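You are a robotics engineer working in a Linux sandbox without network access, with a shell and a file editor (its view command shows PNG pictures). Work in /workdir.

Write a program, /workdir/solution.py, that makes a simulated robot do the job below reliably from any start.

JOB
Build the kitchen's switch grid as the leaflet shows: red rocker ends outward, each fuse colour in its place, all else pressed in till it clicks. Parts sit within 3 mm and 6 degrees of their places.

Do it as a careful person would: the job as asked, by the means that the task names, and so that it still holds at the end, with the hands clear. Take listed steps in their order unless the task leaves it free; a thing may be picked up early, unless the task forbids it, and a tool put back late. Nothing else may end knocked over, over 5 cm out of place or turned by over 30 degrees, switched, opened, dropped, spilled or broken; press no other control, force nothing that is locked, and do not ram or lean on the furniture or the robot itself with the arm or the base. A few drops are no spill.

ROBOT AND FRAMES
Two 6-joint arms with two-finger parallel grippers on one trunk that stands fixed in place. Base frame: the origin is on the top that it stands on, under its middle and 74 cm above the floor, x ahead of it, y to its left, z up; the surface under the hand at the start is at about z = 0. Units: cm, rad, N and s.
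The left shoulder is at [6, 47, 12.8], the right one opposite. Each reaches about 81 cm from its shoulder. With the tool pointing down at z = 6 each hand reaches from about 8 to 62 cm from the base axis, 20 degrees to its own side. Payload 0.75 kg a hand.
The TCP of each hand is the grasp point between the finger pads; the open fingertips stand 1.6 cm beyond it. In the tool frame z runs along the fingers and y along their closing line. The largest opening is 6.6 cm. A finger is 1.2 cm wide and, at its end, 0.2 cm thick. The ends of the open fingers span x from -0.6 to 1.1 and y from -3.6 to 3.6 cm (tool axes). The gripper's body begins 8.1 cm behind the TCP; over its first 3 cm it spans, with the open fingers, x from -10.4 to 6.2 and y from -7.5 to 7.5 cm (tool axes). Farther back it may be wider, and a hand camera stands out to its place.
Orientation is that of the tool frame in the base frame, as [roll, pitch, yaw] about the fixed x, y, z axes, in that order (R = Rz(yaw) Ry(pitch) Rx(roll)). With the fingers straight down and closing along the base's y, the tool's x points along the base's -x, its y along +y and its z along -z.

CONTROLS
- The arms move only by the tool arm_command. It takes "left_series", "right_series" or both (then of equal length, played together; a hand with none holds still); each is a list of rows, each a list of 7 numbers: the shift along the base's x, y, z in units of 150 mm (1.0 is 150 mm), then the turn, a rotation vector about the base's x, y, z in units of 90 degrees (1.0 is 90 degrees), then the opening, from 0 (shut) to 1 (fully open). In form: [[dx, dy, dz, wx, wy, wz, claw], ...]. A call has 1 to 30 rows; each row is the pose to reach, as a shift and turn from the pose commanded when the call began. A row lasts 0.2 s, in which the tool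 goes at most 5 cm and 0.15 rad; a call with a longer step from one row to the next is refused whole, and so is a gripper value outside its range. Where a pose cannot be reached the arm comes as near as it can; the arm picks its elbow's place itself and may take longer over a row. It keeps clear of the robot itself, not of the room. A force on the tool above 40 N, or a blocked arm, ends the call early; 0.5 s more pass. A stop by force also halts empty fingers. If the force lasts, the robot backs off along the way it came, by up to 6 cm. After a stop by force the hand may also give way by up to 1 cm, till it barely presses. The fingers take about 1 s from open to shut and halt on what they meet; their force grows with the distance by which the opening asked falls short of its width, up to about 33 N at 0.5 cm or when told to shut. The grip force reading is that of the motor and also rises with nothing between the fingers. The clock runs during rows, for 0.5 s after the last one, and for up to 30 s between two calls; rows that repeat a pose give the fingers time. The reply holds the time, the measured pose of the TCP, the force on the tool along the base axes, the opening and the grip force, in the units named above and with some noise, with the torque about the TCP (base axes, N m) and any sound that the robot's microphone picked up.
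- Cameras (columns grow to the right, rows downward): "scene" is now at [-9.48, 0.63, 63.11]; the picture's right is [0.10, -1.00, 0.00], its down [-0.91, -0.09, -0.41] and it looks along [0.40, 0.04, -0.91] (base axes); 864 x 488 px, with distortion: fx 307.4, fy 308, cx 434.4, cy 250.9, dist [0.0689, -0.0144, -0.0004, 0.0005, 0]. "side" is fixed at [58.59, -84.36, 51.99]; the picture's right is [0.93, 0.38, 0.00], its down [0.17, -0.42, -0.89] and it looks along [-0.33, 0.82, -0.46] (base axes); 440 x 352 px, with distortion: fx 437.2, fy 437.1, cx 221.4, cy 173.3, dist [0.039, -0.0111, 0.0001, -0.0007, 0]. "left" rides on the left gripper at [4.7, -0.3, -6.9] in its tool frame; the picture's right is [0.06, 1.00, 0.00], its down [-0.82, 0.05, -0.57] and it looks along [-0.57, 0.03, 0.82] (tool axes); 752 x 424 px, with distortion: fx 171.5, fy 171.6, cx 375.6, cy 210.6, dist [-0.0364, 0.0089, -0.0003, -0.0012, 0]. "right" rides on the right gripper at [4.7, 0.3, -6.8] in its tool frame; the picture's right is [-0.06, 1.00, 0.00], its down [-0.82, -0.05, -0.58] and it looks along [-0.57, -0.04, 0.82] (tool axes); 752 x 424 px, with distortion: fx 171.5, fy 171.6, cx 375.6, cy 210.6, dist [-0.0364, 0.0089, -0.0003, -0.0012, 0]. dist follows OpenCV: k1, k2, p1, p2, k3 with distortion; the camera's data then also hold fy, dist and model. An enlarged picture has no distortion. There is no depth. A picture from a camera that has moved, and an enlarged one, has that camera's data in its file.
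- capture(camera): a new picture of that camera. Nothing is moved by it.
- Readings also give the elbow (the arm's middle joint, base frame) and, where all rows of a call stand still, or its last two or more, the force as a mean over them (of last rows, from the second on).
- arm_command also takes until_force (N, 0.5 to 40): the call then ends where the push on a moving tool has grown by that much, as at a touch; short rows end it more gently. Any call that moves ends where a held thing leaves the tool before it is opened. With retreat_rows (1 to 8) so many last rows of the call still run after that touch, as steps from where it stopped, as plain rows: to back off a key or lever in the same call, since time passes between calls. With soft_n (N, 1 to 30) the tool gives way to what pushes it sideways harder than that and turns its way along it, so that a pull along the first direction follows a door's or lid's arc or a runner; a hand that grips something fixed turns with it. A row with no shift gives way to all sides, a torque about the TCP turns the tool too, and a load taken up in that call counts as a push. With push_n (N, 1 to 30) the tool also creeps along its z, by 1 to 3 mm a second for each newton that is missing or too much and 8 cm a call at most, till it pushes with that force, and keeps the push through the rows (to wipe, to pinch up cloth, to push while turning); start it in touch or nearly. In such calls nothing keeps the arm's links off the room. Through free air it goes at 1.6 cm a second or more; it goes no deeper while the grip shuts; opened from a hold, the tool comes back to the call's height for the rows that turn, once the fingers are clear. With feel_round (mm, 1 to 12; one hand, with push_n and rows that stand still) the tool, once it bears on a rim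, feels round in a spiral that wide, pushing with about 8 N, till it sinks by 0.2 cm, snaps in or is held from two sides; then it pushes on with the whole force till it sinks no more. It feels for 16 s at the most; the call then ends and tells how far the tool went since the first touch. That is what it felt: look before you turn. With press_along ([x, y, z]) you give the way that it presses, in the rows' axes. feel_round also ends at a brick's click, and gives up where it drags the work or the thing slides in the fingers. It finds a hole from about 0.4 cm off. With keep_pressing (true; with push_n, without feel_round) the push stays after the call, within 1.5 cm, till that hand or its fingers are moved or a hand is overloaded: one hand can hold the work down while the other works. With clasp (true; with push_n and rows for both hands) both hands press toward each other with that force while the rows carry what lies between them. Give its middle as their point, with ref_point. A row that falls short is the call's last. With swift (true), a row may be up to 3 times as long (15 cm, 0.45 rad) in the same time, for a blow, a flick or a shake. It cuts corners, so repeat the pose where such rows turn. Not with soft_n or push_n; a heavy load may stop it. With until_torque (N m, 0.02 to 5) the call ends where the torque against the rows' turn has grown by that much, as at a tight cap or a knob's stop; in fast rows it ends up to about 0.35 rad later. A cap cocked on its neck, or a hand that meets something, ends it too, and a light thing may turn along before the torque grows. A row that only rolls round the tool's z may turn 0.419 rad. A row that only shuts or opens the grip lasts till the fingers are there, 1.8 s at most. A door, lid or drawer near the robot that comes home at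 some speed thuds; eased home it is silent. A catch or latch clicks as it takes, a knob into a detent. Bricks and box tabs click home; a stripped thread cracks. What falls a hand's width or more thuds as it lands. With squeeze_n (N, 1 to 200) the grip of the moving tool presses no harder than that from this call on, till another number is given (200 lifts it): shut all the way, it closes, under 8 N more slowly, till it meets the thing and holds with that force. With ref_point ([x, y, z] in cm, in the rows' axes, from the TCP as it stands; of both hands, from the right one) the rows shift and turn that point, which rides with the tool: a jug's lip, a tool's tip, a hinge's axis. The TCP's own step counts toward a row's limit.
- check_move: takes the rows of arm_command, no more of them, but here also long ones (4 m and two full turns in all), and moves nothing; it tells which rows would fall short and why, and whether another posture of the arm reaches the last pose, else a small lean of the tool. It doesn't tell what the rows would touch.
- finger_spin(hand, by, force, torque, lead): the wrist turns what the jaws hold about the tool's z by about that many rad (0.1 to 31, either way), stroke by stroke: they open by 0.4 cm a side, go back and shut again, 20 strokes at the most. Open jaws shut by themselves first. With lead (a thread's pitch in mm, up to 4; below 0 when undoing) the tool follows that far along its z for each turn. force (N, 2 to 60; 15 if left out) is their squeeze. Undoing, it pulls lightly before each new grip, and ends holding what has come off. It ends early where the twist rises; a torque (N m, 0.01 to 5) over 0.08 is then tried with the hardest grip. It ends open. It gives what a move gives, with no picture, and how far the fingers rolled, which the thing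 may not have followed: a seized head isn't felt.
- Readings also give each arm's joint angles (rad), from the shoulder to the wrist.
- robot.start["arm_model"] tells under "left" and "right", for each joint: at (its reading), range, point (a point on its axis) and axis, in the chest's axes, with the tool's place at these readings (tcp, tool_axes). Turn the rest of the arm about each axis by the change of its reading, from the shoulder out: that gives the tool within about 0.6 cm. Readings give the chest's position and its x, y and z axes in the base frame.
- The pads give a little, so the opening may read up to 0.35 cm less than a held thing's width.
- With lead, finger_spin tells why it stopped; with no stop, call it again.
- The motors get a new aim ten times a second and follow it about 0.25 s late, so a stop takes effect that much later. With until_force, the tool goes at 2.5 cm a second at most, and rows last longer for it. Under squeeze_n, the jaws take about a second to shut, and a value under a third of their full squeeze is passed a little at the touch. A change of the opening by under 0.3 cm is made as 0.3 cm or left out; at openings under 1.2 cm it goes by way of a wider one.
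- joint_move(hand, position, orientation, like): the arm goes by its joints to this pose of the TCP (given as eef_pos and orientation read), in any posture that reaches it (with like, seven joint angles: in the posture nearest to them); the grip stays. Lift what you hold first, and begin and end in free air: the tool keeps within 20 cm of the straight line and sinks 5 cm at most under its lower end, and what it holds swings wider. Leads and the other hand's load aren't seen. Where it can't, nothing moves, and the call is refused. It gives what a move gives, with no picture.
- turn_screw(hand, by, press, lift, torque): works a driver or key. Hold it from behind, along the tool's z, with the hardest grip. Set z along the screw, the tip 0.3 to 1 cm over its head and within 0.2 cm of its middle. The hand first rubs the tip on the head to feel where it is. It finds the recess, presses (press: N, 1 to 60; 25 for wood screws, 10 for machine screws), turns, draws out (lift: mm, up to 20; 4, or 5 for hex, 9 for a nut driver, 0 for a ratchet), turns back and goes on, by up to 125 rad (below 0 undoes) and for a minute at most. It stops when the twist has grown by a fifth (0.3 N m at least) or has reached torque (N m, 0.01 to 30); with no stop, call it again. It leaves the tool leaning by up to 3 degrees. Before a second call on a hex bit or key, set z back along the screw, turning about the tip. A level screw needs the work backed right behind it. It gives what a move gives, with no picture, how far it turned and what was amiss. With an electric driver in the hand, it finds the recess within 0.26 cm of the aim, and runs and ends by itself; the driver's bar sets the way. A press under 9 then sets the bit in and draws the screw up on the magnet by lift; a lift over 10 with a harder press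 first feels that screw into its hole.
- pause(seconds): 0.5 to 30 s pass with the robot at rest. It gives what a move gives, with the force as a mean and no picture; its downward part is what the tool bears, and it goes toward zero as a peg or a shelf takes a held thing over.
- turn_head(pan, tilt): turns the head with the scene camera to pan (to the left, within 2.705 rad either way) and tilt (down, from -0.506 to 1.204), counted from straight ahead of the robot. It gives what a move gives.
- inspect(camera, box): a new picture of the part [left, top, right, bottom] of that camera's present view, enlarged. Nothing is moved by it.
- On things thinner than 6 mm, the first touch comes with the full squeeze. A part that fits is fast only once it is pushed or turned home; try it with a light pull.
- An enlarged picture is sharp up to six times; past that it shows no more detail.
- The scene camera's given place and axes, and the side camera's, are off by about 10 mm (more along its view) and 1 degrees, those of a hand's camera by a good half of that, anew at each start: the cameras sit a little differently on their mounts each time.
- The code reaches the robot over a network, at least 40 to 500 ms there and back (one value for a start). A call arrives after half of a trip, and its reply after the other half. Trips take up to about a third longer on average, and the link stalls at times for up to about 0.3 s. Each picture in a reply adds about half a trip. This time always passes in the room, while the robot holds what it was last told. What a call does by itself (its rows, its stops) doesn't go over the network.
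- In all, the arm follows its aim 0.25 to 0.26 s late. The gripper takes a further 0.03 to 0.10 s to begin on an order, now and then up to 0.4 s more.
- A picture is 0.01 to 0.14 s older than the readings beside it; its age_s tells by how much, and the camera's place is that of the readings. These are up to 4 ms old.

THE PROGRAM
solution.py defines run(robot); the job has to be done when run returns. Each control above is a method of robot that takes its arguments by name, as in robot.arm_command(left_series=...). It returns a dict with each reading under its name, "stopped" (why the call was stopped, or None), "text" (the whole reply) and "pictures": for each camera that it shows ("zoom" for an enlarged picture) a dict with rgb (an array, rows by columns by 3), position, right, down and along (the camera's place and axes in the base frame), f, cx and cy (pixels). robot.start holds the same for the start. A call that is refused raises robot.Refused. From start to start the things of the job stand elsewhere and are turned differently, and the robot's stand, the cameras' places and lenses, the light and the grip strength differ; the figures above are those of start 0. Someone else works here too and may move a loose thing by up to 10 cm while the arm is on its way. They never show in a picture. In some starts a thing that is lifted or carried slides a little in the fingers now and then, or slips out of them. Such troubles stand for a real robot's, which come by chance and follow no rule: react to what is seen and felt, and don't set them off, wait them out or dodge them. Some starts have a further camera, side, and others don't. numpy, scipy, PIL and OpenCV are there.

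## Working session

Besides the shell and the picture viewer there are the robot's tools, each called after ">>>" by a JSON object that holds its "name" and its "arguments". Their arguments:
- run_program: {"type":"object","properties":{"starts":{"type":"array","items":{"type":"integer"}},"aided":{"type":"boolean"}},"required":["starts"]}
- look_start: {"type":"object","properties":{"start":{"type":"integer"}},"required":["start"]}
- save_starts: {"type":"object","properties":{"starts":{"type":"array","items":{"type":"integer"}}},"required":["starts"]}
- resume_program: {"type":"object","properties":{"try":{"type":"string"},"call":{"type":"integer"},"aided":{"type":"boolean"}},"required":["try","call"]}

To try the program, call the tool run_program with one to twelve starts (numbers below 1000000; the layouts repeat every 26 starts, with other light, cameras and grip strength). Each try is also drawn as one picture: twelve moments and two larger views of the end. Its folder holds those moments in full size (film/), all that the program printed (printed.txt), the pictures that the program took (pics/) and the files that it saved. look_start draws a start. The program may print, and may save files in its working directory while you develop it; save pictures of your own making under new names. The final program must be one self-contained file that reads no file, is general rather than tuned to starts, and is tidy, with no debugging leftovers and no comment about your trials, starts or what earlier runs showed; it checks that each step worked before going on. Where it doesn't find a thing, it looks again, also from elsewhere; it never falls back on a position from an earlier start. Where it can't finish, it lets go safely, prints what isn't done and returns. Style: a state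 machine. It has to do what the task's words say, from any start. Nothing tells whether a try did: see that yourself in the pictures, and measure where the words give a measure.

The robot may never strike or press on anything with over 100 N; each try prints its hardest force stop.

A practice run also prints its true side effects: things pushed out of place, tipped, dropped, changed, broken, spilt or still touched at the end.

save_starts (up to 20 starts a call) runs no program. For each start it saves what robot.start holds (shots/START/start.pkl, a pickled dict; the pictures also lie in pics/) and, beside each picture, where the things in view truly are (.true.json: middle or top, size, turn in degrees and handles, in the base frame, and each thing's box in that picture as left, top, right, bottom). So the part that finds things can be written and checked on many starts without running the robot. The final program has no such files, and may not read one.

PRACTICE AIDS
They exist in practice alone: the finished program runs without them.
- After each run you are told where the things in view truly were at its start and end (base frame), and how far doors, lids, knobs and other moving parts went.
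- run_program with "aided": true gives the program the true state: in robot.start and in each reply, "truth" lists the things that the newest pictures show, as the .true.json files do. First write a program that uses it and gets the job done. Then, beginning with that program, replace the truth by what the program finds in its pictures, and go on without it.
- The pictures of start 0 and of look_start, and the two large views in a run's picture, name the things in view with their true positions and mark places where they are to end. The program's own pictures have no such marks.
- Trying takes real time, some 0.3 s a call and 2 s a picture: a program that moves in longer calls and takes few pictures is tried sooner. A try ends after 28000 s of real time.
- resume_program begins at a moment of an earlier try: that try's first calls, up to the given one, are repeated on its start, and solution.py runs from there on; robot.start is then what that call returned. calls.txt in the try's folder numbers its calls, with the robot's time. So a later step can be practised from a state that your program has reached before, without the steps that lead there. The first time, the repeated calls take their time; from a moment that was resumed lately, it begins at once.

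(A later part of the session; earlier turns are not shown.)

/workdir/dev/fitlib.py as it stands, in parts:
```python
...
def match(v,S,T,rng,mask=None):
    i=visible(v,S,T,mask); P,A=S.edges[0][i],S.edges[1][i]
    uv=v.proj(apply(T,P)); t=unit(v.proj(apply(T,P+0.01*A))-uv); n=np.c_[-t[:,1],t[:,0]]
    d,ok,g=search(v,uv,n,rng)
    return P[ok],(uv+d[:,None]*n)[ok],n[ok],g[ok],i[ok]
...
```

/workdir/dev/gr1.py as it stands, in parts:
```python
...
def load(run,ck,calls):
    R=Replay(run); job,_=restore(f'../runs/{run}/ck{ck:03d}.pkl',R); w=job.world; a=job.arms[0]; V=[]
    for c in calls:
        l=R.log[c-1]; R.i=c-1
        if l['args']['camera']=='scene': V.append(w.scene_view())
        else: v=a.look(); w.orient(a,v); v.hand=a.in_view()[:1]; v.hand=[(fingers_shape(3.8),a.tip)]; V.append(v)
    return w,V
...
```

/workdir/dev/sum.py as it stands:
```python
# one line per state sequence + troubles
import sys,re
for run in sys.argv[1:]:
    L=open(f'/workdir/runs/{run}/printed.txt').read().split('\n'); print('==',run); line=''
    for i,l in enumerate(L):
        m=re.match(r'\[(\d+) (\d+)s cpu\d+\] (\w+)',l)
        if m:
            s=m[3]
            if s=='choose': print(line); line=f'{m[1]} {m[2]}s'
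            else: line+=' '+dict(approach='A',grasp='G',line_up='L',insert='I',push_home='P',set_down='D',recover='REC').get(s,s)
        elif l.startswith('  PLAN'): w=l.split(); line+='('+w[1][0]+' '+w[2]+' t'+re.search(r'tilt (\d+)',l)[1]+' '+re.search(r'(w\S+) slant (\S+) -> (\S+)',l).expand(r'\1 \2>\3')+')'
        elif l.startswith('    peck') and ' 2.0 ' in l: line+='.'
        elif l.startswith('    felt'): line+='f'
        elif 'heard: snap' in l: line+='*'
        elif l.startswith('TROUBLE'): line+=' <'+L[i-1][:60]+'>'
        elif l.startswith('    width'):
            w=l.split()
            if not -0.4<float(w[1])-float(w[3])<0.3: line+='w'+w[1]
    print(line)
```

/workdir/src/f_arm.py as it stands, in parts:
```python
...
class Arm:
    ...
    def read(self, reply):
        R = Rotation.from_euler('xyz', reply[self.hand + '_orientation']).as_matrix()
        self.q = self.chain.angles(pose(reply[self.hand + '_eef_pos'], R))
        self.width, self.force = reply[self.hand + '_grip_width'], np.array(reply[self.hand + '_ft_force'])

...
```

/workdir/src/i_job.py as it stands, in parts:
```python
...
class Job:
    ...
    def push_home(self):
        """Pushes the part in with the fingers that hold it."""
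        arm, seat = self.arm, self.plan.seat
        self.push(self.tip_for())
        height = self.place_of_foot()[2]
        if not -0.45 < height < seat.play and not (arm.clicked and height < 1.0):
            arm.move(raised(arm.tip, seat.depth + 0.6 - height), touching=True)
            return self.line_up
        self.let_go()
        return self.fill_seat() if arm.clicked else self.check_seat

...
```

```bash
cd /workdir; cat > dev/tr.py <<'E'
# per call: tool pose, force, width and the truth of the things that moved;  tr.py run first last
import sys,pickle,re,numpy as np
from scipy.spatial.transform import Rotation
run,a,b=sys.argv[1],int(sys.argv[2]),int(sys.argv[3])
d=pickle.load(open(f'/workdir/runs/{run}/log.pkl','rb')); log=d['log']
P=open(f'/workdir/runs/{run}/printed.txt').read().split('\n')
marks={}
for l in P:
    m=re.match(r'\[(\d+) (\d+)s cpu\d+\] (\w+)',l)
    if m: marks.setdefault(int(m[1]),[]).append(m[3])
base=min(marks) if marks else 0
seen=[]
key=lambda t:(t['name'],tuple(t['centre']),t['tilt'],t['yaw'])
known=set()
for i,l in enumerate(log):
    i+=base; r=l['reply']; tr=r.get('truth') or []
    new=[t for t in tr if key(t) not in known]; known|={key(t) for t in tr}
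    if not a<=i<=b: continue
    s='%d %s '%(i,'/'.join(marks.get(i,[])))
    if l['name']=='arm_command':
        h='left' if 'left_series' in l['args'] else 'right'
        R=Rotation.from_euler('xyz',r[h+'_orientation']).as_matrix()
        s+='%s n%d %s slant %d F%s w%.2f g%.0f %s %s'%(h[0],len(l['args'][h+'_series']),np.round(r[h+'_eef_pos'],2).tolist(),np.degrees(np.arccos(-R[2,2])),np.round(r[h+'_ft_force']).astype(int).tolist(),r[h+'_grip_width'],r[h+'_gripper_force'],r.get('heard') or '',(r['stopped'] or '')[:70])
    else: s+=l['name']
    for t in new: s+='  | %s %s y%d t%d'%(t['name'].split()[-1],t['centre'],t['yaw'],t['tilt'])
    print(s)
E
python dev/tr.py 014_start54 31 80; sed -n '/^\[31 /,/^\[79 /p' runs/014_start54/printed.txt | cut -c1-200
```

```text
31 choose/approach l n5 [38.02, 35.82, 6.58] slant 3 F[0, 0, 2] w3.81 g0  
32  inspect
33 grasp l n2 [37.95, 35.81, 5.79] slant 3 F[0, 0, 2] w3.81 g0  
34  l n1 [38.03, 35.71, 3.77] slant 3 F[2, 1, 1] w3.81 g0  
35  l n2 [37.92, 35.72, 3.7] slant 3 F[1, 0, 5] w2.45 g32  
36 line_up l n9 [24.68, -3.06, 10.18] slant 3 F[0, 0, 1] w2.45 g33    | grommet [24.0, -4.1, 8.4] y137 t0
37  inspect
38  l n2 [25.09, -2.82, 4.58] slant 4 F[0, -1, 2] w2.45 g33    | grommet [24.4, -3.8, 2.8] y137 t1
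39  inspect  | grommet [24.4, -3.8, 2.7] y137 t1
40 replan/line_up l n4 [27.73, 2.51, 9.67] slant 24 F[-1, 5, -1] w2.45 g33    | grommet [27.6, 2.0, 8.0] y109 t24
41  inspect
42  l n2 [27.65, 2.72, 4.71] slant 25 F[0, -1, 2] w2.45 g33    | grommet [27.5, 2.1, 3.0] y110 t24
43  inspect
44 replan/line_up l n4 [25.31, -3.05, 9.5] slant 4 F[0, 0, -3] w2.45 g33    | grommet [24.7, -4.1, 7.7] y137 t0
45  inspect
46  l n2 [25.38, -3.05, 4.9] slant 3 F[1, 0, 2] w2.45 g33    | grommet [24.7, -4.1, 3.1] y137 t0
47  inspect
48 insert l n1 [25.27, -3.12, 4.53] slant 3 F[1, -1, 10] w2.45 g33    | grommet [24.6, -4.1, 2.7] y137 t0
49  l n2 [25.29, -3.15, 4.53] slant 2 F[0, 0, 15] w2.45 g33    | grommet [24.6, -4.2, 2.7] y137 t1
50  l n1 [24.97, -2.85, 4.56] slant 4 F[0, 1, -1] w2.45 g33    | grommet [24.3, -3.9, 2.8] y137 t0
51  l n2 [25.06, -2.98, 4.05] slant 3 F[1, 0, 3] w2.45 g33    | grommet [24.4, -4.0, 2.3] y137 t1
52 push_home l n1 [25.07, -3.03, 4.03] slant 3 F[-2, 10, 13] w2.45 g33    | grommet [24.4, -4.1, 2.3] y137 t0
53  l n2 [25.1, -3.0, 3.95] slant 3 F[0, 2, 22] w2.45 g33 snap   | grommet [24.4, -4.0, 2.2] y137 t0
54  l n4 [25.05, -2.91, 6.62] slant 4 F[1, 0, -2] w3.15 g0  
55 choose/approach l n7 [29.27, 27.75, 6.76] slant 3 F[1, 0, 2] w3.74 g0  
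56  inspect
57 grasp l n2 [29.17, 27.85, 5.58] slant 4 F[0, -1, 1] w3.74 g0  
58  l n1 [29.21, 27.74, 3.64] slant 4 F[1, 1, 2] w3.74 g0  
59  l n2 [29.15, 27.78, 3.45] slant 4 F[2, 0, 5] w2.45 g33  
60 line_up l n7 [27.65, 2.89, 9.45] slant 3 F[0, 0, 2] w2.45 g33    | grommet [27.1, 2.0, 7.9] y64 t0
61  inspect
62  l n2 [28.09, 3.15, 4.37] slant 4 F[-1, -1, 1] w2.45 g33    | grommet [27.5, 2.3, 2.8] y65 t0
63  inspect
64  l n1 [28.28, 2.87, 4.57] slant 3 F[-1, 4, -1] w2.45 g33    | grommet [27.7, 2.0, 3.1] y65 t1
65  inspect
66 insert l n3 [28.21, 2.72, 4.27] slant 3 F[0, 0, 16] w2.45 g33    | grommet [27.6, 1.8, 2.7] y65 t1
67  l n1 [28.22, 2.7, 4.26] slant 2 F[0, 2, 19] w2.45 g33    | grommet [27.7, 1.8, 2.7] y65 t2
68  l n1 [27.98, 2.88, 4.31] slant 3 F[-2, 4, -1] w2.45 g33    | grommet [27.4, 2.0, 2.8] y65 t1
69  l n2 [28.1, 2.73, 4.23] slant 2 F[-1, 2, 14] w2.45 g33    | grommet [27.5, 1.8, 2.7] y64 t2
70  l n1 [28.1, 2.72, 4.24] slant 2 F[-1, 4, 19] w2.45 g33  
71  l n1 [27.92, 2.97, 4.27] slant 3 F[-1, 3, -2] w2.45 g33    | grommet [27.4, 2.1, 2.8] y64 t1
72  l n3 [27.98, 2.76, 4.24] slant 3 F[0, 1, 16] w2.45 g33    | grommet [27.4, 1.9, 2.7] y64 t2
73  l n1 [27.99, 2.74, 4.24] slant 2 F[1, 2, 23] w2.45 g33    | grommet [27.4, 1.8, 2.7] y64 t2
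74  l n2 [27.95, 3.18, 3.74] slant 3 F[-4, 1, 10] w2.45 g33    | housing [25.9, -0.7, 3.4] y63 t0  | grommet [24.3, -3.8, 2.2] y138 t0  | grommet [27.4, 2.3, 2.3] y63 t1
75 push_home l n2 [27.97, 3.12, 3.76] slant 4 F[-2, 6, 14] w2.45 g33    | grommet [27.4, 2.3, 2.2] y64 t1
76  l n2 [27.98, 3.12, 3.75] slant 4 F[0, 3, 23] w2.45 g33  
77  l n2 [27.98, 3.13, 3.75] slant 4 F[0, 3, 35] w2.45 g33 snap   | grommet [27.4, 2.3, 2.2] y64 t0
78  l n4 [27.53, 3.44, 6.46] slant 5 F[0, 0, -2] w3.15 g0 pop   | housing [25.8, -0.7, 3.4] y63 t0  | grommet [27.2, 2.0, 2.5] y130 t27
79 choose/approach l n12 [39.98, 26.67, 11.61] slant 3 F[5, -3, 0] w3.43 g0  
80  l n3 [39.92, 27.13, 6.75] slant 3 F[0, 0, 2] w3.43 g0  
[31 51s cpu25] choose
[31 51s cpu26] approach
  PLAN left grommet [36.2 36.2  2. ] tilt 0 w2.6 slant 0 -> 0 seat [22.7 -3.2  1.9] cost 0.0
    orient left blur 11 tries 0 sup 0.45 n 211 [-1.   0.3 -0.4 -0.5 -4.2  0.6]
    variants [('grommet', 8.18)]
    examine grommet q1.39 sup0.69 spill0.10 tilt 0 False rest 0.03 [-0.4  0.1  0.2 -0.   0.  -0.5]
[33 54s cpu27] grasp
    landed [-0.4  0.1  0.   0.  -0.3 -0.1] [2.  0.7 1.3]
    width 2.45 of 2.60 [ 0.8 -0.2  0.8 -0.1 -0.  -0.2]
[36 60s cpu27] line_up
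    orient left blur 6 tries 0 sup 0.55 n 210 [-0.9  0.2 -0.6 -1.1 -1.5  0.6]
    hold sup 0.64 n 84 q1.44 [-0.   0.   0.2 -0.4 -0.1 -0. ]
    housing sup 0.65 n 237 [ 0.  -0.1  0.   0.   0.   0.1]
    over [-4.3 -0.4  0.8 -0.2 -0.5 -0.4]
    orient left blur 4 tries 2 sup 0.25 n 266 [-0.2 -0.2 -0.5  0.4 -0.9 -0.9]
    hold sup 0.41 n 70 q1.11 [ -0.6  -0.1  -1.   -0.1 -23.5  -0. ]
[40 64s cpu28] replan
  PLAN left grommet [36.2 36.2  2. ] tilt 0 w2.6 slant -23 -> -23 seat [25.8  2.8  1.9] cost 0.1
[40 64s cpu28] line_up
    orient left blur 4 tries 0 sup 0.43 n 312 [-0.1 -0.4 -0.1  0.7 -2.2 -0.5]
    hold sup 0.68 n 79 q1.31 [-0.4  0.1  0.7  0.1 -0.3  0.1]
    housing sup 0.65 n 298 [-0.1  0.1  0.1  0.  -0.  -0.1]
    over [ 0.4 -0.7 -3.1 -0.3 -0.   0.1]
    orient left blur 4 tries 2 sup 0.36 n 281 [-0.5 -0.1  0.2  3.7 -3.9 -1.1]
    hold sup 0.58 n 84 q1.20 [ 1.3  0.  -0.2  0.4 24.3  0.1]
[44 68s cpu29] replan
  PLAN left grommet [36.2 36.2  2. ] tilt 0 w2.6 slant 0 -> 0 seat [22.7 -3.2  1.9] cost 0.0
[44 68s cpu29] line_up
    orient left blur 4 tries 0 sup 0.52 n 215 [-0.3 -0.1 -0.  -2.5 -1.3  0.6]
    hold sup 0.65 n 84 q1.45 [-0.3  0.   0.4  0.2 -0.5 -0. ]
    housing sup 0.65 n 236 [ 0.1 -0.1 -0.  -0.   0.   0.1]
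    over [ 2.1 -0.4 -5.8  0.1  0.3  0.2]
    orient left blur 4 tries 2 sup 0.27 n 260 [ 0.1 -0.3 -0.3 -1.3  0.8  0.4]
    hold sup 0.47 n 84 q1.14 [ 0.3 -0.1 -0.3 -0.   0.4  0. ]
    housing sup 0.59 n 137 [-0.1  0.  -0.1  0.  -0.  -0.1]
    over [ 2.5 -0.4  0.6  0.3 -0.1  0.2]
[48 71s cpu29] insert
    peck 0 2.0 [ 2.4 -0.8  0.7] [ 1.4 -1.3  9.9]
    peck 0 7.0 [ 2.6 -1.2  0.8] [ 0.   0.3 15.3]
    peck 1 2.0 [ 0.3  0.6 -4. ] [ 0.8 -0.3  2.6]
[52 76s cpu29] push_home
    push 7 [ 0.3  0.2  1.7 -0.1 -0.1  0. ] [-2.5 10.3 12.7] 2.45
   TEXT heard: snap
    push 14 [0.6 0.6 0.9 0.1 0.  0.1] [ 0.4  1.6 21.7] 2.45
[55 79s cpu29] choose
[55 79s cpu30] approach
  PLAN left grommet [27.3 28.1  2. ] tilt 0 w2.6 slant 0 -> 0 seat [25.8  2.8  1.9] cost 0.0
    orient left blur 7 tries 0 sup 0.59 n 215 [-0.2  0.3 -0.  -1.3  1.   0.7]
    variants [('grommet', 7.97)]
    examine grommet q1.35 sup0.67 spill0.08 tilt 0 False rest 0.00 [-0.3 -0.1  0.2 -0.   0.  -0.8]
[57 82s cpu31] grasp
    landed [-0.5  0.2  1.6 -0.   0.5  0. ] [1.  0.8 2.1]
    width 2.45 of 2.60 [ 0.2  0.   3.5 -0.   0.4  0. ]
[60 86s cpu31] line_up
    orient left blur 4 tries 0 sup 0.63 n 176 [-0.3 -0.3 -0.2  0.9 -1.3 -0.9]
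    hold sup 0.62 n 88 q1.40 [ 0.2  0.   0.1 -0.1 -0.1 -0. ]
    housing sup 0.61 n 372 [-0.  -0.   0.  -0.1  0.   0. ]
    over [-4.6 -0.2 -3.5  0.2 -0.  -0.6]
    orient left blur 4 tries 2 sup 0.25 n 225 [-0.2  0.3 -0.2 -2.9  0.2 -0.1]
    hold sup 0.57 n 88 q1.19 [ 0.5 -0.1 -0.6  0.1  0.4 -0. ]
    housing sup 0.31 n 350 [ 0.2 -0.1  0.2  0.  -0.   0. ]
    over [-0.2  3.2 -2.5  0.5  0.4  0. ]
    orient left blur 3 tries 2 sup 0.25 n 224 [ 0.7 -0.1 -0.1 -0.9  2.7  0.8]
    hold sup 0.59 n 88 q1.21 [ 0.1 -0.  -0.1 -0.   0.2  0. ]
    housing sup 0.32 n 329 [-0.   0.   0.1  0.1 -0.  -0. ]
    over [ 1.6  0.2  0.8  0.2 -0.2  0.2]
[66 91s cpu31] insert
    peck 0 2.0 [ 1.4 -0.7  1.1] [ 0.2  0.  15.6]
    peck 0 7.0 [ 1.6 -1.   1.1] [ 0.2  2.2 19. ]
    peck 1 2.0 [ 0.3 -0.6  0.8] [-1.4  1.7 13.7]
    peck 1 7.0 [ 0.4 -0.7  0.9] [-0.9  3.9 19.4]
    peck 2 2.0 [-0.9 -0.2  0.9] [ 0.3  0.9 16. ]
    peck 2 7.0 [-0.8 -0.5  0.9] [ 0.9  1.5 22.9]
   TEXT the left tool went since the first touch: [-0.06, 0.49, -0.49]
    felt [-1.1  4.1 -4.1] [-4.1  1.3  9.7]
[75 117s cpu32] push_home
    push 7 [-1.2  3.8  1.8  0.6  0.7  0.1] [-2.5  6.4 14.5] 2.45
    push 14 [-1.   3.8  1.8  0.8  0.5  0.1] [-0.2  3.2 23.4] 2.45
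   TEXT heard: snap
    push 21 [-1.   3.9  1.8  0.9  0.3  0.1] [ 0.5  3.4 35.3] 2.45
   TEXT heard: pop
[79 122s cpu32] choose
```

```bash
cd /workdir; python dev/tr.py 014_start54 130 166 | cut -c1-190; sed -n '/^\[130 /,/^\[166 /p' runs/014_start54/printed.txt | grep -v orient | cut -c1-200; ls runs/014_start54/d1[3-5]*
```

```text
130 choose/approach l n8 [30.51, 33.33, 8.43] slant 3 F[1, 0, 1] w4.38 g0  
131  inspect
132 grasp l n2 [30.08, 33.49, 7.38] slant 4 F[0, 0, 2] w4.38 g0  
133  l n1 [30.19, 33.45, 5.61] slant 4 F[1, 0, 4] w4.38 g0    | module [30.4, 33.2, 3.2] y101 t1
134  l n2 [30.32, 33.47, 5.59] slant 4 F[0, -1, 7] w3.29 g33    | module [30.3, 33.1, 3.2] y101 t0
135 line_up l n8 [22.45, 0.65, 11.97] slant 4 F[0, -1, 1] w3.29 g33    | module [21.9, -0.5, 9.5] y63 t0
136  inspect
137 replan/line_up l n4 [21.61, -1.48, 11.24] slant 15 F[2, -5, 0] w3.29 g33    | module [20.8, -3.0, 8.9] y63 t16
138  inspect
139  l n2 [21.83, -1.64, 10.72] slant 24 F[2, -5, -1] w3.29 g33    | module [21.0, -3.4, 8.5] y64 t25
140  inspect
141 replan/line_up l n5 [21.61, -1.68, 12.52] slant 4 F[0, 4, 0] w3.29 g33    | module [20.9, -2.9, 10.1] y63 t2
142  inspect
143 replan/line_up l n4 [21.97, -1.56, 11.46] slant 18 F[1, -3, -1] w3.29 g33    | module [21.1, -3.1, 9.2] y64 t18
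144  inspect
145 replan/line_up/replan/set_down l n10 [32.41, 41.14, 6.85] slant 1 F[0, 0, 2] w3.29 g33    | grommet [27.2, 2.0, 2.5] y131 t27  | module [32.4, 41.0, 4.5] y160 t3
146  inspect
147  l n1 [32.38, 41.22, 4.96] slant 2 F[0, -1, 2] w3.29 g33    | module [32.3, 41.1, 2.6] y161 t1
148  l n1 [32.33, 41.32, 4.36] slant 2 F[0, -1, 7] w3.29 g33    | module [32.2, 41.2, 2.0] y160 t1
149  l n4 [32.17, 41.23, 7.69] slant 2 F[0, 0, -2] w4.58 g0    | module [31.8, 40.7, 2.0] y161 t0
150 choose/approach l n2 [32.55, 41.22, 7.34] slant 3 F[-4, 1, -2] w4.27 g0  
151  inspect
152 grasp l n2 [32.1, 40.81, 6.63] slant 3 F[0, 1, 2] w4.27 g0  
153  l n1 [31.98, 40.86, 4.64] slant 3 F[1, 1, 2] w4.27 g0  
154  l n2 [31.97, 40.85, 4.48] slant 3 F[2, 1, 3] w3.29 g32  
155 line_up l n10 [22.41, 0.51, 12.32] slant 4 F[-1, 2, 1] w3.29 g33    | module [21.8, -0.6, 9.8] y63 t0
156  inspect
157  l n1 [22.78, 0.61, 11.11] slant 4 F[-1, 0, 2] w3.29 g34    | module [22.2, -0.5, 8.6] y63 t1
158  inspect  | module [22.3, -0.5, 8.5] y63 t1
159  l n1 [23.11, 0.8, 10.84] slant 4 F[2, -7, 1] w3.29 g33    | module [22.5, -0.4, 8.3] y64 t4
160  inspect  | module [22.4, -0.5, 8.3] y63 t4
161 insert l n2 [23.09, 0.8, 10.21] slant 4 F[3, -8, 1] w3.29 g33    | module [22.5, -0.5, 7.7] y63 t4
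162 push_home l n4 [23.09, 0.67, 9.22] slant 4 F[1, 1, 17] w3.29 g33    | module [22.5, -0.6, 6.8] y63 t2
163  l n1 [23.08, 0.64, 9.19] slant 4 F[-2, 6, 22] w3.29 g33    | module [22.5, -0.6, 6.7] y63 t2
164  l n2 [23.08, 0.62, 8.49] slant 4 F[1, 0, 26] w3.29 g33 snap   | module [22.5, -0.6, 6.0] y63 t1
165  l n4 [23.02, 0.69, 11.32] slant 4 F[-1, 1, -2] w3.99 g0  
166 choose/approach l n5 [42.19, 10.68, 4.95] slant 15 F[1, 0, 2] w5.77 g0  
[130 194s cpu52] choose
[130 194s cpu52] approach
  PLAN left switch [29.  33.9  3.2] tilt 0 w3.4 slant 0 -> 0 seat [20.7  0.2  6.3] cost 0.0
    variants [('switch', 20.2), ('holder', 14.46), ('switch', 14.34)]
    examine switch q1.23 sup0.43 spill0.01 tilt 0 True rest 0.02 [-1.5  0.7  0.  -0.2  0.1  0.8]
[132 197s cpu53] grasp
    landed [ 1.6 -2.1  1.9  0.8  0.5 -0.2] [ 0.6 -0.5  4.4]
    width 3.29 of 3.40 [ 1.4 -0.7  2.   0.4  0.4 -0.1]
[135 201s cpu53] line_up
    hold sup 0.41 n 266 q0.95 [ 1.3  0.   0.9  0.1 16.6  0.3]
[137 203s cpu53] replan
  PLAN left switch [28.8 34.   3.2] tilt 0 w3.4 slant 16 -> 16 seat [19.4 -2.3  6.3] cost 0.0
[137 203s cpu53] line_up
    hold sup 0.37 n 267 q0.96 [ 1.   0.1  0.8 -0.2  8.3  0.2]
    housing sup 0.48 n 402 [-0.1  0.1  0.1  0.1  0.   0.2]
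    over [ -2.2   3.5 -14.    8.6  -3.4  -0.5]
    hold sup 0.44 n 241 q1.02 [ -4.    0.1   1.   -0.7 -23.2  -0.2]
[141 208s cpu54] replan
  PLAN left switch [28.8 34.   3.2] tilt 0 w3.4 slant 2 -> 1 seat [19.4 -2.3  6.3] cost 0.0
[141 208s cpu54] line_up
    hold sup 0.41 n 267 q1.04 [ 2.6 -0.2 -0.3  0.7 16.9  0.1]
[143 210s cpu55] replan
  PLAN left switch [28.8 34.   3.2] tilt 0 w3.4 slant 18 -> 18 seat [19.4 -2.3  6.3] cost 0.1
[143 210s cpu55] line_up
    hold sup 0.42 n 243 q1.04 [ -2.5  -0.1   0.3   0.5 -16.4   0.3]
[145 212s cpu55] replan
  PLAN left switch [28.8 34.   3.2] tilt 0 w3.4 slant 2 -> 2 seat [19.4 -2.3  6.3] cost 0.0
[145 212s cpu55] line_up
[145 212s cpu56] replan
  PLAN left switch [28.8 34.   3.2] tilt 0 w3.4 slant 2 -> 2 spot [31.  42.   2.4] cost 2.1
[145 212s cpu56] set_down
    hold sup 0.49 n 241 q1.18 [ 0.1 -0.  -0.2 -0.1 -0.9 -0.1]
    down [-1.  -0.3 -1.9 -0.1  0.3 -0.1] [ 0.1 -1.   6.7]
[150 220s cpu56] choose
[150 220s cpu56] approach
  PLAN left switch [30.9 42.   2. ] tilt 0 w3.4 slant 0 -> 0 seat [20.7  0.2  6.3] cost 0.0
    variants [('switch', 22.25), ('holder', 16.15), ('switch', 16.05)]
    examine switch q1.38 sup0.55 spill0.03 tilt 0 True rest 0.00 [-5.2 -4.3  0.1 -0.   0.1  0.4]
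  PLAN left switch [30.4 41.5  2. ] tilt 0 w3.4 slant 0 -> 0 seat [20.7  0.2  6.3] cost 0.0
[152 221s cpu57] grasp
    landed [ 1.6  0.2 -1.   0.2  0.1  0.3] [1.  0.8 2.3]
    width 3.29 of 3.40 [1.7 0.  0.6 0.1 0.2 0. ]
[155 225s cpu57] line_up
    hold sup 0.46 n 243 q1.06 [ 0.2  0.1  0.5  0.1 -1.1  0. ]
    housing sup 0.50 n 444 [-0.   0.  -0.   0.1 -0.  -0.2]
    over [-5.7 -0.2 -3.8 -0.5  0.7 -0.1]
    hold sup 0.53 n 246 q1.10 [-0.9 -0.   1.4  0.   5.4  0. ]
    housing sup 0.45 n 366 [ 0.  -0.  -0.   0.  -0.  -0.1]
    over [-1.8  0.3 -3.8  5.  -2.4  0. ]
    hold sup 0.54 n 246 q1.10 [ 0.  -0.  -0.2  0.1 -0.2 -0. ]
    housing sup 0.46 n 377 [ 0.   0.  -0.   0.1 -0.   0. ]
    over [-0.3  0.8 -5.5  0.6  0.3  0. ]
[161 232s cpu58] insert
    peck 0 2.0 [ 1.   1.2 -8.6] [ 2.6 -8.1  1. ]
[162 233s cpu58] push_home
    push 7 [ 1.  -0.4  5.7 -0.7 -0.3  0.1] [ 0.8  0.8 17.4] 3.29
    push 14 [ 0.9 -0.7  5.5 -0.7 -0.3  0.1] [-2.1  5.7 22.1] 3.29
   TEXT heard: snap
    push 21 [ 0.8 -0.6 -1.7  0.1  0.   0.1] [ 1.1  0.1 26.2] 3.29
[166 238s cpu58] choose
runs/014_start54/d132_examine.jpg
runs/014_start54/d137_hold.jpg
runs/014_start54/d139_hold.jpg
runs/014_start54/d141_hold.jpg
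runs/014_start54/d143_hold.jpg
runs/014_start54/d145_hold.jpg
runs/014_start54/d147_hold.jpg
runs/014_start54/d152_examine.jpg
runs/014_start54/d157_hold.jpg
runs/014_start54/d159_hold.jpg
```

```bash
cd /workdir; cat dev/mont.py; python - <<'E'
import cv2,numpy as np
ims=[cv2.imread(f'runs/014_start54/{n}.jpg') for n in ('d137_hold','d141_hold','d157_hold','d040_hold')]
print([i.shape for i in ims])
ims=[cv2.resize(i[:, 150:602],None,fx=1.6,fy=1.6,interpolation=cv2.INTER_CUBIC) for i in ims]
cv2.imwrite('v/a.png',np.vstack([np.hstack(ims[:2]),np.hstack(ims[2:])]))
E
```

```text
import sys, cv2, numpy as np
def mont(files, out, cols=2, scale=1.0):
    ims=[cv2.imread(f) if isinstance(f,str) else f for f in files]
    ims=[cv2.resize(i,None,fx=scale,fy=scale,interpolation=cv2.INTER_AREA if scale<1 else cv2.INTER_CUBIC) for i in ims]
    h=max(i.shape[0] for i in ims); w=max(i.shape[1] for i in ims)
    rows=(len(ims)+cols-1)//cols
    M=np.zeros((rows*h,cols*w,3),np.uint8)
    for k,i in enumerate(ims):
        M[k//cols*h:k//cols*h+i.shape[0],k%cols*w:k%cols*w+i.shape[1]]=i
    cv2.imwrite(out,M)
if __name__=='__main__':
    mont(sys.argv[4:],sys.argv[1],int(sys.argv[2]),float(sys.argv[3]))
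[(421, 752, 3), (421, 752, 3), (421, 752, 3), (421, 752, 3)]
```

View /workdir/v/a.png

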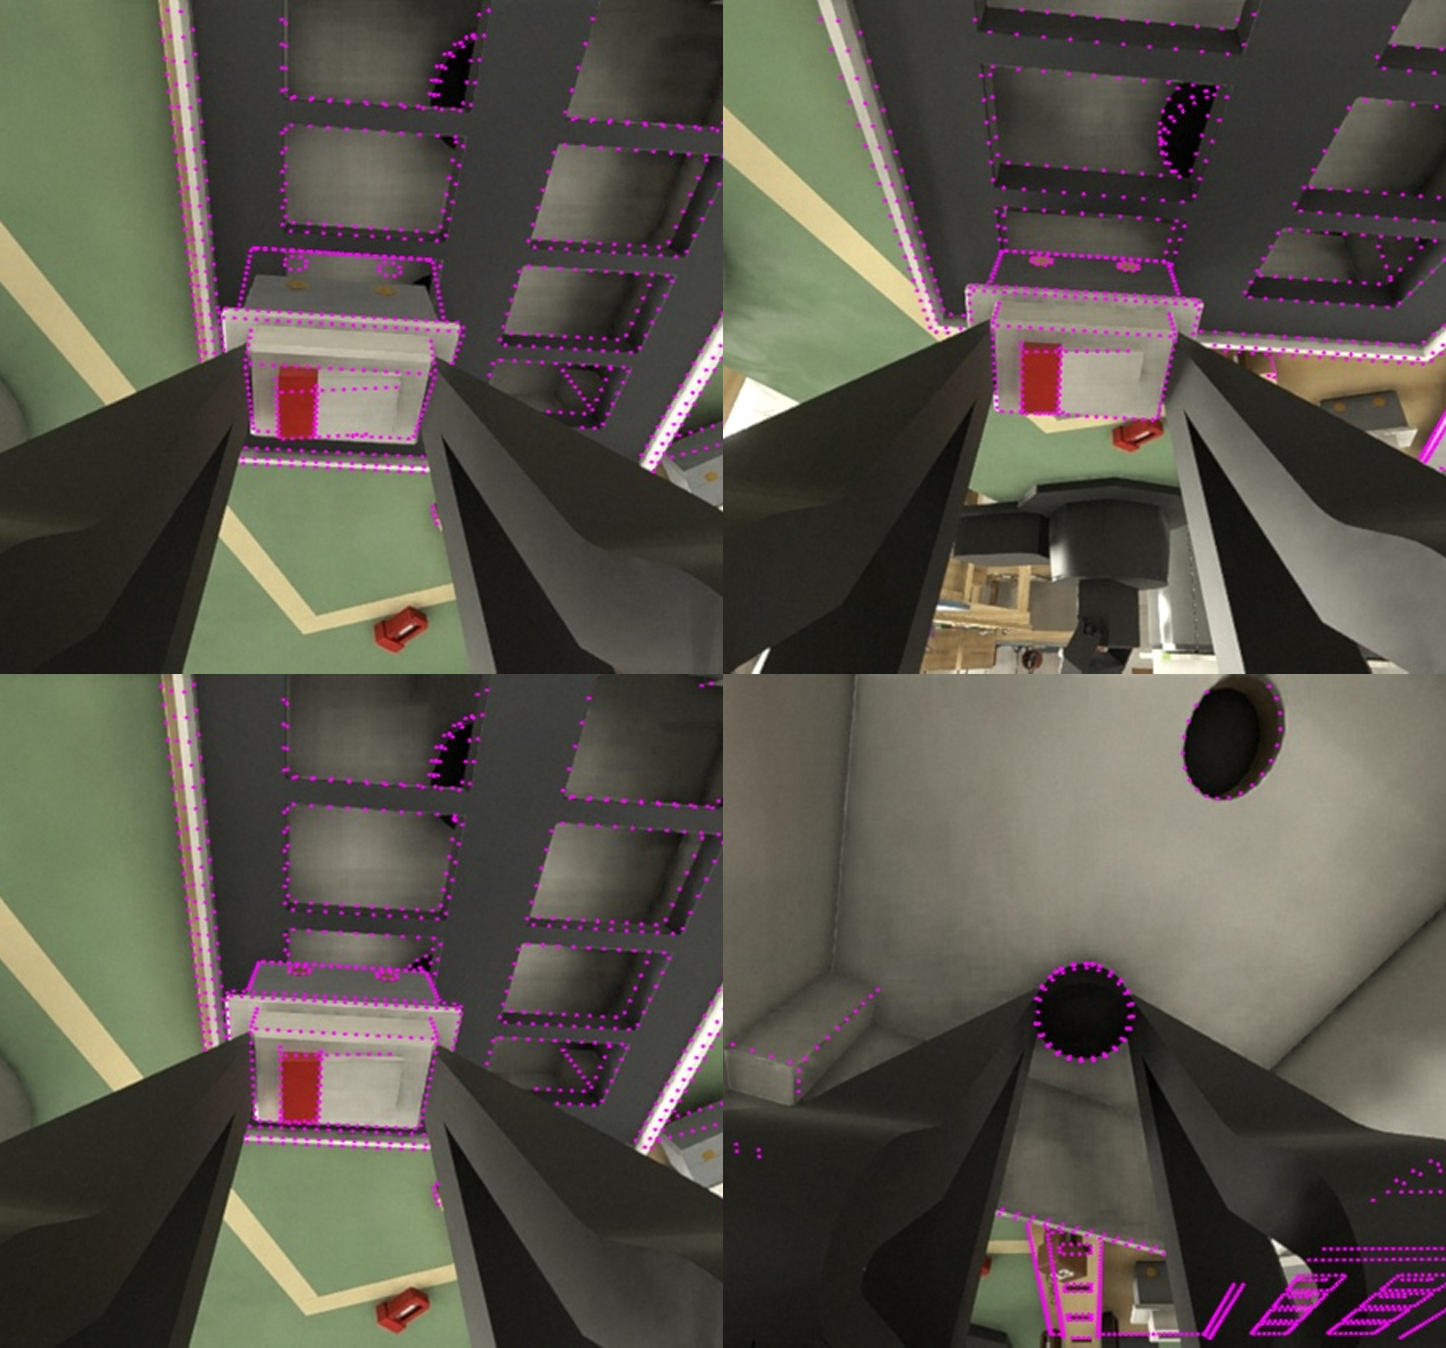

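```bash
cd /workdir; python dev/sum.py 014_start58 014_start60 014_start64 | sed -e 's/replan/R/g' -e 's/check_seat/C/g' -e 's/line_up: the //g' | cut -c1-260
```

```text
== 014_start58
 begin calibrate
31 48s A(l grommet t0 w2.6 0>0) G L I...f P C
54 90s A(l grommet t0 w2.6 14>14) G L <housing is not where it was> REC R(l grommet t0 w2.6 13>14) L <housing is not where it was> REC R(l grommet t0 w2.6 13>14) L I.. P*
95 133s A(l grommet t0 w2.6 0>0)(l grommet t0 w2.6 0>0) G L I... P*
114 154s A(l frame t0 w2.1 6>7) G L I. P*
132 174s A(l switch t53 w3.4 -39>14) G L I.. P*
148 193s A(l switch t86 w3.4 -23>63) Gw3.89
154 201s A(l switch t112 w4.6 -10>-28) G D
164 216s A(l switch t90 w3.4 55>-35)(l switch t86 w3.4 51>-35) Gw3.92
170 224s A(l switch t86 w4.6 -37>49)(l switch t86 w4.6 -37>49) G D
183 242s A(l switch t0 w3.4 0>0) G L I.. P*
203 262s A(r switch t87 w4.6 38>-49)(r switch t86 w4.6 37>-49) G D
216 280s A(l switch t0 w3.4 7>7) G L I.. P*
235 304s A(l switch t86 w4.6 -4>-5) G D
245 316s A(l switch t85 w3.4 50>-35)(l switch t85 w3.4 50>-35) Gw3.95
251 323s A(l switch t85 w4.6 -36>49)(l switch t86 w4.6 -37>49) G D
263 340s A(r switch t0 w3.4 0>0) G L I. P*
282 360s A(r holder t0 w2.5 0>0) G L I. P*
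300 380s A(r holder t0 w2.5 -6>-7) G L I...f L I.. P*
331 429s A(r holder t0 w2.5 14>14) G L I. P*
346 446s A(r holder t54 w2.5 -26>27) G L I. P*
363 466s A(r black t0 w2.0 14>14) G L I. P C press C press C
407 510s A(r red t0 w2.0 6>7) G L I.. P C press C press C
446 550s A(r brown t0 w2.0 0>0) G L I.. P C
468 572s A(r brown t0 w2.0 14>14) G L I.. P C press C press C
512 623s A(r red t0 w2.0 6>7) G L R(r red t1 w2.0 5>6) L I. P L I... P L R(r red t1 w2.0 6>8) L R(r red t1 w2.0 6>8) D
562 676s A(r red t0 w2.0 7>7) G L I. P L R(r red t0 w2.0 7>7) D R(r red t0 w2.0 5>5) D
587 703s A(r red t0 w2.0 7>7) G L I. P C press C
614 730s A(r red t0 w2.0 6>7) G L I. P C press C
641 757s A(r plate t0 w3.4 0>0) G L lay_plate C
667 799s look_closer <look_closer: the plate is not where it was> REC
678 805s A(r plate t5 w3.4 5>0) G L <housing is not where it was> REC R(r plate t5 w3.4 5>0) L <housing is not where it was> REC R(r plate t5 w3.4 5>0) L <housing is not where it was> REC R(r plate t5 w3.4 5>0) L <housing is not where it was> REC R(r plate t5 
712 851s A(r plate t5 w3.4 5>0) G L <housing is not where it was> REC R(r plate t5 w3.4 5>0) L <housing is not where it was> REC R(r plate t5 w3.4 5>0) L <housing is not where it was> REC R(r plate t5 w3.4 5>0) L <housing is not where it was> REC
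== 014_start60
 begin calibrate
31 46s A(l grommet t0 w2.6 0>0) G L I.* P
43 61s A(l grommet t0 w2.6 0>0) G L I. P C press*
65 86s A(l frame t0 w2.1 0>0) G L R(l frame t0 w2.1 0>0) L R(l frame t0 w2.1 0>0) L R(l frame t0 w2.1 0>0) L R(l frame t0 w2.1 0>0) L R(l frame t0 w2.1 0>0) D
103 126s A(l frame t0 w2.1 0>0) G L I. P L R(l frame t0 w2.1 12>12) L I. P L R(l frame t0 w2.1 25>25) L R(l frame t0 w2.1 25>25) D
141 165s A(l frame t0 w2.1 0>0) G L I.. P L R(l frame t0 w2.1 12>12) L R(l frame t0 w2.1 12>12) L R(l frame t0 w2.1 12>12) D
183 208s A(l frame t0 w2.1 0>0) <approach: the frame is not where it was> REC
196 213s A(l frame t0 w2.1 0>0) G L I.. P C press C
225 260s A(l frame t0 w2.1 0>0)(l frame t4 w2.1 4>0) G L I. P L I.. P*
262 295s A(l switch t0 w3.4 0>0) G L <left arm was stopped: stopped in row 9 (left ha> REC
281 310s A(l switch t69 w3.4 41>-27) G L <left arm was stopped: stopped in row 9 (left ha> REC
299 337s A(l switch t0 w3.4 0>0) G L R(l switch t0 w3.4 -17>-18) L R(l switch t0 w3.4 -5>-5) L R(l switch t0 w3.4 12>12) L R(l switch t0 w3.4 17>17) D
329 385s A(l switch t0 w3.4 0>0)(l switch t86 w4.6 -4>-5) G D
341 399s A(l switch t85 w3.4 50>-35) G
346 406s A(l switch t86 w4.6 -37>49) Gw0.00
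353 417s A(l switch t90 w4.6 -39>56) G D
365 433s A(l switch t0 w3.4 0>0) G L <housing is not where it was> REC R(l switch t0 w3.4 0>0) L I. P*
390 465s A(l switch t85 w4.6 -36>49) <approach: the switch is not where it was> REC
402 472s A(l switch t86 w3.4 58>-27) G
407 490s A(l switch t86 w4.6 -23>63) G D
419 506s A(l switch t0 w3.4 0>0) Gw3.94
426 516s A(l switch t0 w3.4 0>0) G L I. P*
445 540s A(l switch t85 w4.6 43>-42) <approach: the left arm was stopped: stopped in row 8 (left h> REC
456 546s A(l switch t86 w4.6 44>-42) G
461 564s A(l switch t86 w4.6 -23>63) G
467 572s A(l switch t86 w4.6 -44>42) G
472 578s A(l switch t86 w4.6 44>-42) G
478 587s A(l switch t86 w3.4 58>-27) G
483 593s A(l switch t85 w4.6 -36>49) G
489 602s A(l switch t86 w4.6 -23>63) G
494 607s A(l switch t86 w3.4 58>-27) G
500 617s A(l switch t85 w4.6 43>-42) G
505 622s A(l switch t86 w4.6 -23>63) G
511 631s A(l switch t86 w4.6 -44>42) G
516 637s A(l switch t86 w3.4 58>-27) G
522 646s A(l switch t85 w4.6 -22>63) G
528 655s A(l switch t86 w4.6 44>-42) G
534 664s A(l switch t86 w4.6 -44>42) G
540 673s A(l switch t86 w3.4 58>-27) G
546 682s A(l switch t85 w4.6 43>-42) <approach: the left arm was stopped: stopped in row 3 (left h> REC
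556 686s A(l switch t86 w4.6 44>-42) G
561 704s A(l switch t86 w4.6 -23>63) G
567 713s A(l switch t86 w4.6 -44>42) G
572 719s A(l switch t86 w3.4 58>-27) G
578 728s A(l switch t85 w4.6 -22>63) G
584 736s A(l switch t86 w4.6 44>-42) G
590 746s A(l switch t86 w4.6 -44>42) G
596 755s A(l switch t86 w3.4 58>-27) G
602 764s A(l switch t85 w4.6 43>-42) <approach: the left arm was stopped: stopped in row 3 (left h> REC
612 768s A(l switch t86 w4.6 44>-42) G
617 786s A(l switch t86 w4.6 -23>63) G
623 794s A(l switch t86 w4.6 -44>42) G
628 800s A(l switch t86 w3.4 58>-27) G
634 808s A(l switch t85 w4.6 -22>63) G
640 817s A(l switch t86 w4.6 44>-42) G
646 826s A(l switch t86 w4.6 -44>42) G
652 836s A(l switch t86 w3.4 58>-27) G
658 844s A(l switch t85 w4.6 43>-42) <approach: the left arm was stopped: stopped in row 3 (left h> REC
669 850s A(l switch t86 w4.6 44>-42) G
674 869s A(l switch t86 w4.6 -23>63) G
679 877s A(l switch t86 w4.6 -44>42) G
684 882s A(l switch t86 w3.4 58>-27) G
690 891s
== 014_start64
 begin calibrate
31 57s A(l grommet t0 w2.6 0>0) G L I. P*
44 77s A(l grommet t19 w2.6 12>-7) G L I. P*
58 99s A(l frame t0 w2.1 0>0) G L I. P*
75 122s A(l switch t0 w3.4 0>0) G L I. P*
96 149s A(l switch t86 w3.4 51>-35) <approach: the switch is not where it was> REC
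108 157s A(l switch t86 w3.4 51>-35) Gw0.00
114 184s A(l switch t86 w4.6 -30>56) G D
125 203s A(r switch t0 w3.4 0>0) G L R(r switch t0 w3.4 18>18) L R(r switch t0 w3.4 0>0) L R(r switch t0 w3.4 21>20) L R(r switch t0 w3.4 0>0) L R(r switch t0 w3.4 0>0) D
144 235s A(r switch t0 w3.4 0>0) G L R(r switch t0 w3.4 14>13) L R(r switch t0 w3.4 35>35) L R(r switch t0 w3.4 35>35) D
160 260s A(r switch t0 w3.4 0>0) G L R(r switch t0 w3.4 15>15) L R(r switch t0 w3.4 -14>-15) D
174 283s A(r switch t0 w3.4 0>0)(r switch t0 w3.4 0>0) G L R(r switch t0 w3.4 14>14) L R(r switch t0 w3.4 32>32) L R(r switch t0 w3.4 3>3) L R(r switch t0 w3.4 21>20) L R(r switch t0 w3.4 21>20) D
200 320s A(r switch t0 w3.4 0>0)(r switch t0 w3.4 0>0) G L R(r switch t0 w3.4 13>13) L R(r switch t0 w3.4 31>31) L R(r switch t0 w3.4 9>9) L I. P*
221 348s A(l switch t86 w4.6 -30>56) <approach: the switch is not where it was> REC
234 359s A(l switch t86 w3.4 51>-35) <approach: the switch is not where it was> REC
246 386s A(l switch t86 w3.4 51>-35) G L I. P*
266 432s A(l switch t86 w4.6 -4>-4) G D
276 449s A(l switch t86 w3.4 58>-27) G
281 456s A(l switch t86 w4.6 -44>42)(l switch t86 w3.4 -44>42) G
287 466s A(l switch t86 w4.6 -30>56) G
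292 473s A(l switch t86 w3.4 44>-42) Gw3.92
300 486s A(l switch t86 w3.4 58>-27) A(l switch t86 w4.6 -44>42) A(l switch t86 w3.4 58>-27) A(l switch t86 w4.6 58>-27) G
313 509s A(l switch t85 w4.6 -43>42) A(l switch t86 w3.4 58>-27) A(l switch t86 w4.6 -44>42) A(l switch t86 w3.4 58>-27) G
328 538s A(l switch t86 w4.6 -44>42) G
334 548s A(l switch t86 w3.4 -30>56) G D
346 566s A(r switch t0 w3.4 0>0) G L R(r switch t0 w3.4 19>19) L R(r switch t0 w3.4 41>41) L R(r switch t0 w3.4 26>26) L R(r switch t0 w3.4 2>2) L R(r switch t0 w3.4 2>2) D
365 598s A(r switch t0 w3.4 0>0)(r switch t0 w3.4 0>0) Gw3.89
371 606s A(r switch t0 w3.4 -13>-14)(r switch t0 w3.4 -13>-14) G L R(r switch t0 w3.4 4>4) L R(r switch t0 w3.4 26>26) L R(r switch t0 w3.4 0>0) L R(r switch t0 w3.4 25>25) L R(r switch t0 w3.4 25>25) D
389 634s A(r switch t0 w3.4 -14>-14) A(r switch t86 w4.6 -4>-5) G D
401 652s A(r switch t85 w4.6 43>-42) G D
412 670s A(r switch t0 w3.4 0>0) G L I...f L R(r switch t0 w3.4 13>12) L I. P*
446 727s A(r holder t0 w2.5 0>0) G L I. P*
459 747s A(r holder t0 w2.5 0>0) G L I. P*
471 766s A(r holder t86 w2.5 51>-35) G L R(r holder t86 w2.5 63>-23) L I.. P*
489 794s A(r holder t84 w4.6 23>-2) G D
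500 812s A(r holder t86 w4.6 -37>49) G D
510 828s A(r holder t0 w2.5 0>0) G L I...f P*
531 862s A(r brown t0 w2.0 0>0) G L R(r brown t0 w2.0 -1>-1) D <set_down: the right arm was stopped: stopped in row 9 (right> REC
552 884s A(r red t0 w2.0 0>0) G L R(r red t0 w2.0 4>4) L I. P L R(r red t0 w2.0 1>1) D
581 932s A(r red t0 w2.0 0>0) G L R(r red t0 w2.0 3>3) D
597 953s A(r red t0 w2.0 0>0) G L R(r red t0 w2.0 0>0) D
611 973s A(r red t0 w2.0 0>0) G L R(r red t0 w2.0 2>2) D
625 993s A(r red t0 w2.0 0>0) G L I. P C
642 1015s A(r black t0 w2.0 0>0) G L I. P C press C press C
676 1061s A(l red t0 w2.0 0>0) <approach: the red fuse is not where it was> REC
689 1073s A(l brown t86 w1.4 44>-42) A(r brown t86 w2.0 -4>-4) G D
702 1102s A(r brown t86 w2.0 51>-34) <approach: the brown fuse is not where it was> REC
714 1110s A(r brown t86 w2.0 51>-34) G L R(r brown t86 w2.0 51>-35) D R(r brown t86 w2.0 51>-35) D
728 1138s A(r brown t0 w2.0 0>0) G L R(r brown t0 w2.0 2>2) D
744 1161s A(r brown t0 w2.0 0>0) G L I. P C press C press C
777 1205s A(r brown t86 w2.0 -25>-26) G D
787 1221s A(r brown t85 w2.0 50>-35)(r brown t74 w2.0 39>-35) G D R(r brown t74 w2.0 53>-21) D
799 1239s A(r brown t0 w2.0 0>0) A(r brown t85 w2.0 -5>-5) G D
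811 1255s A(r brown t85 w2.0 57>-27) G L I. P L R(r brown t81 w2.0 60>-20) D
836 1292s A(r brown t0 w2.0 0>0) A(r brown t85 w1.4 -22>63)(r brown t85 w1.4 -22>63) G D
848 1311s A(r brown t0 w2.0 0>0) G L R(r brown t0 w2.0 0>0) D
860 1331s A(r brown t0 w2.0 0>0) G L R(r brown t0 w2.0 0>0) D
874 1351s A(r brown t0 w2.0 0>0) G L I. P <push_home: the right arm was stopped: stopped in row 1 (righ> REC
905 1382s A(r red t86 w1.4 2>1)
907 1391s search
938 1440s A(l red t85 w1.4 64>-20) A(l red t78 w3.7 0>-7) <approach: the red fuse is not where it was> REC
952 1457s search <search: no red fuse is to be found>
```

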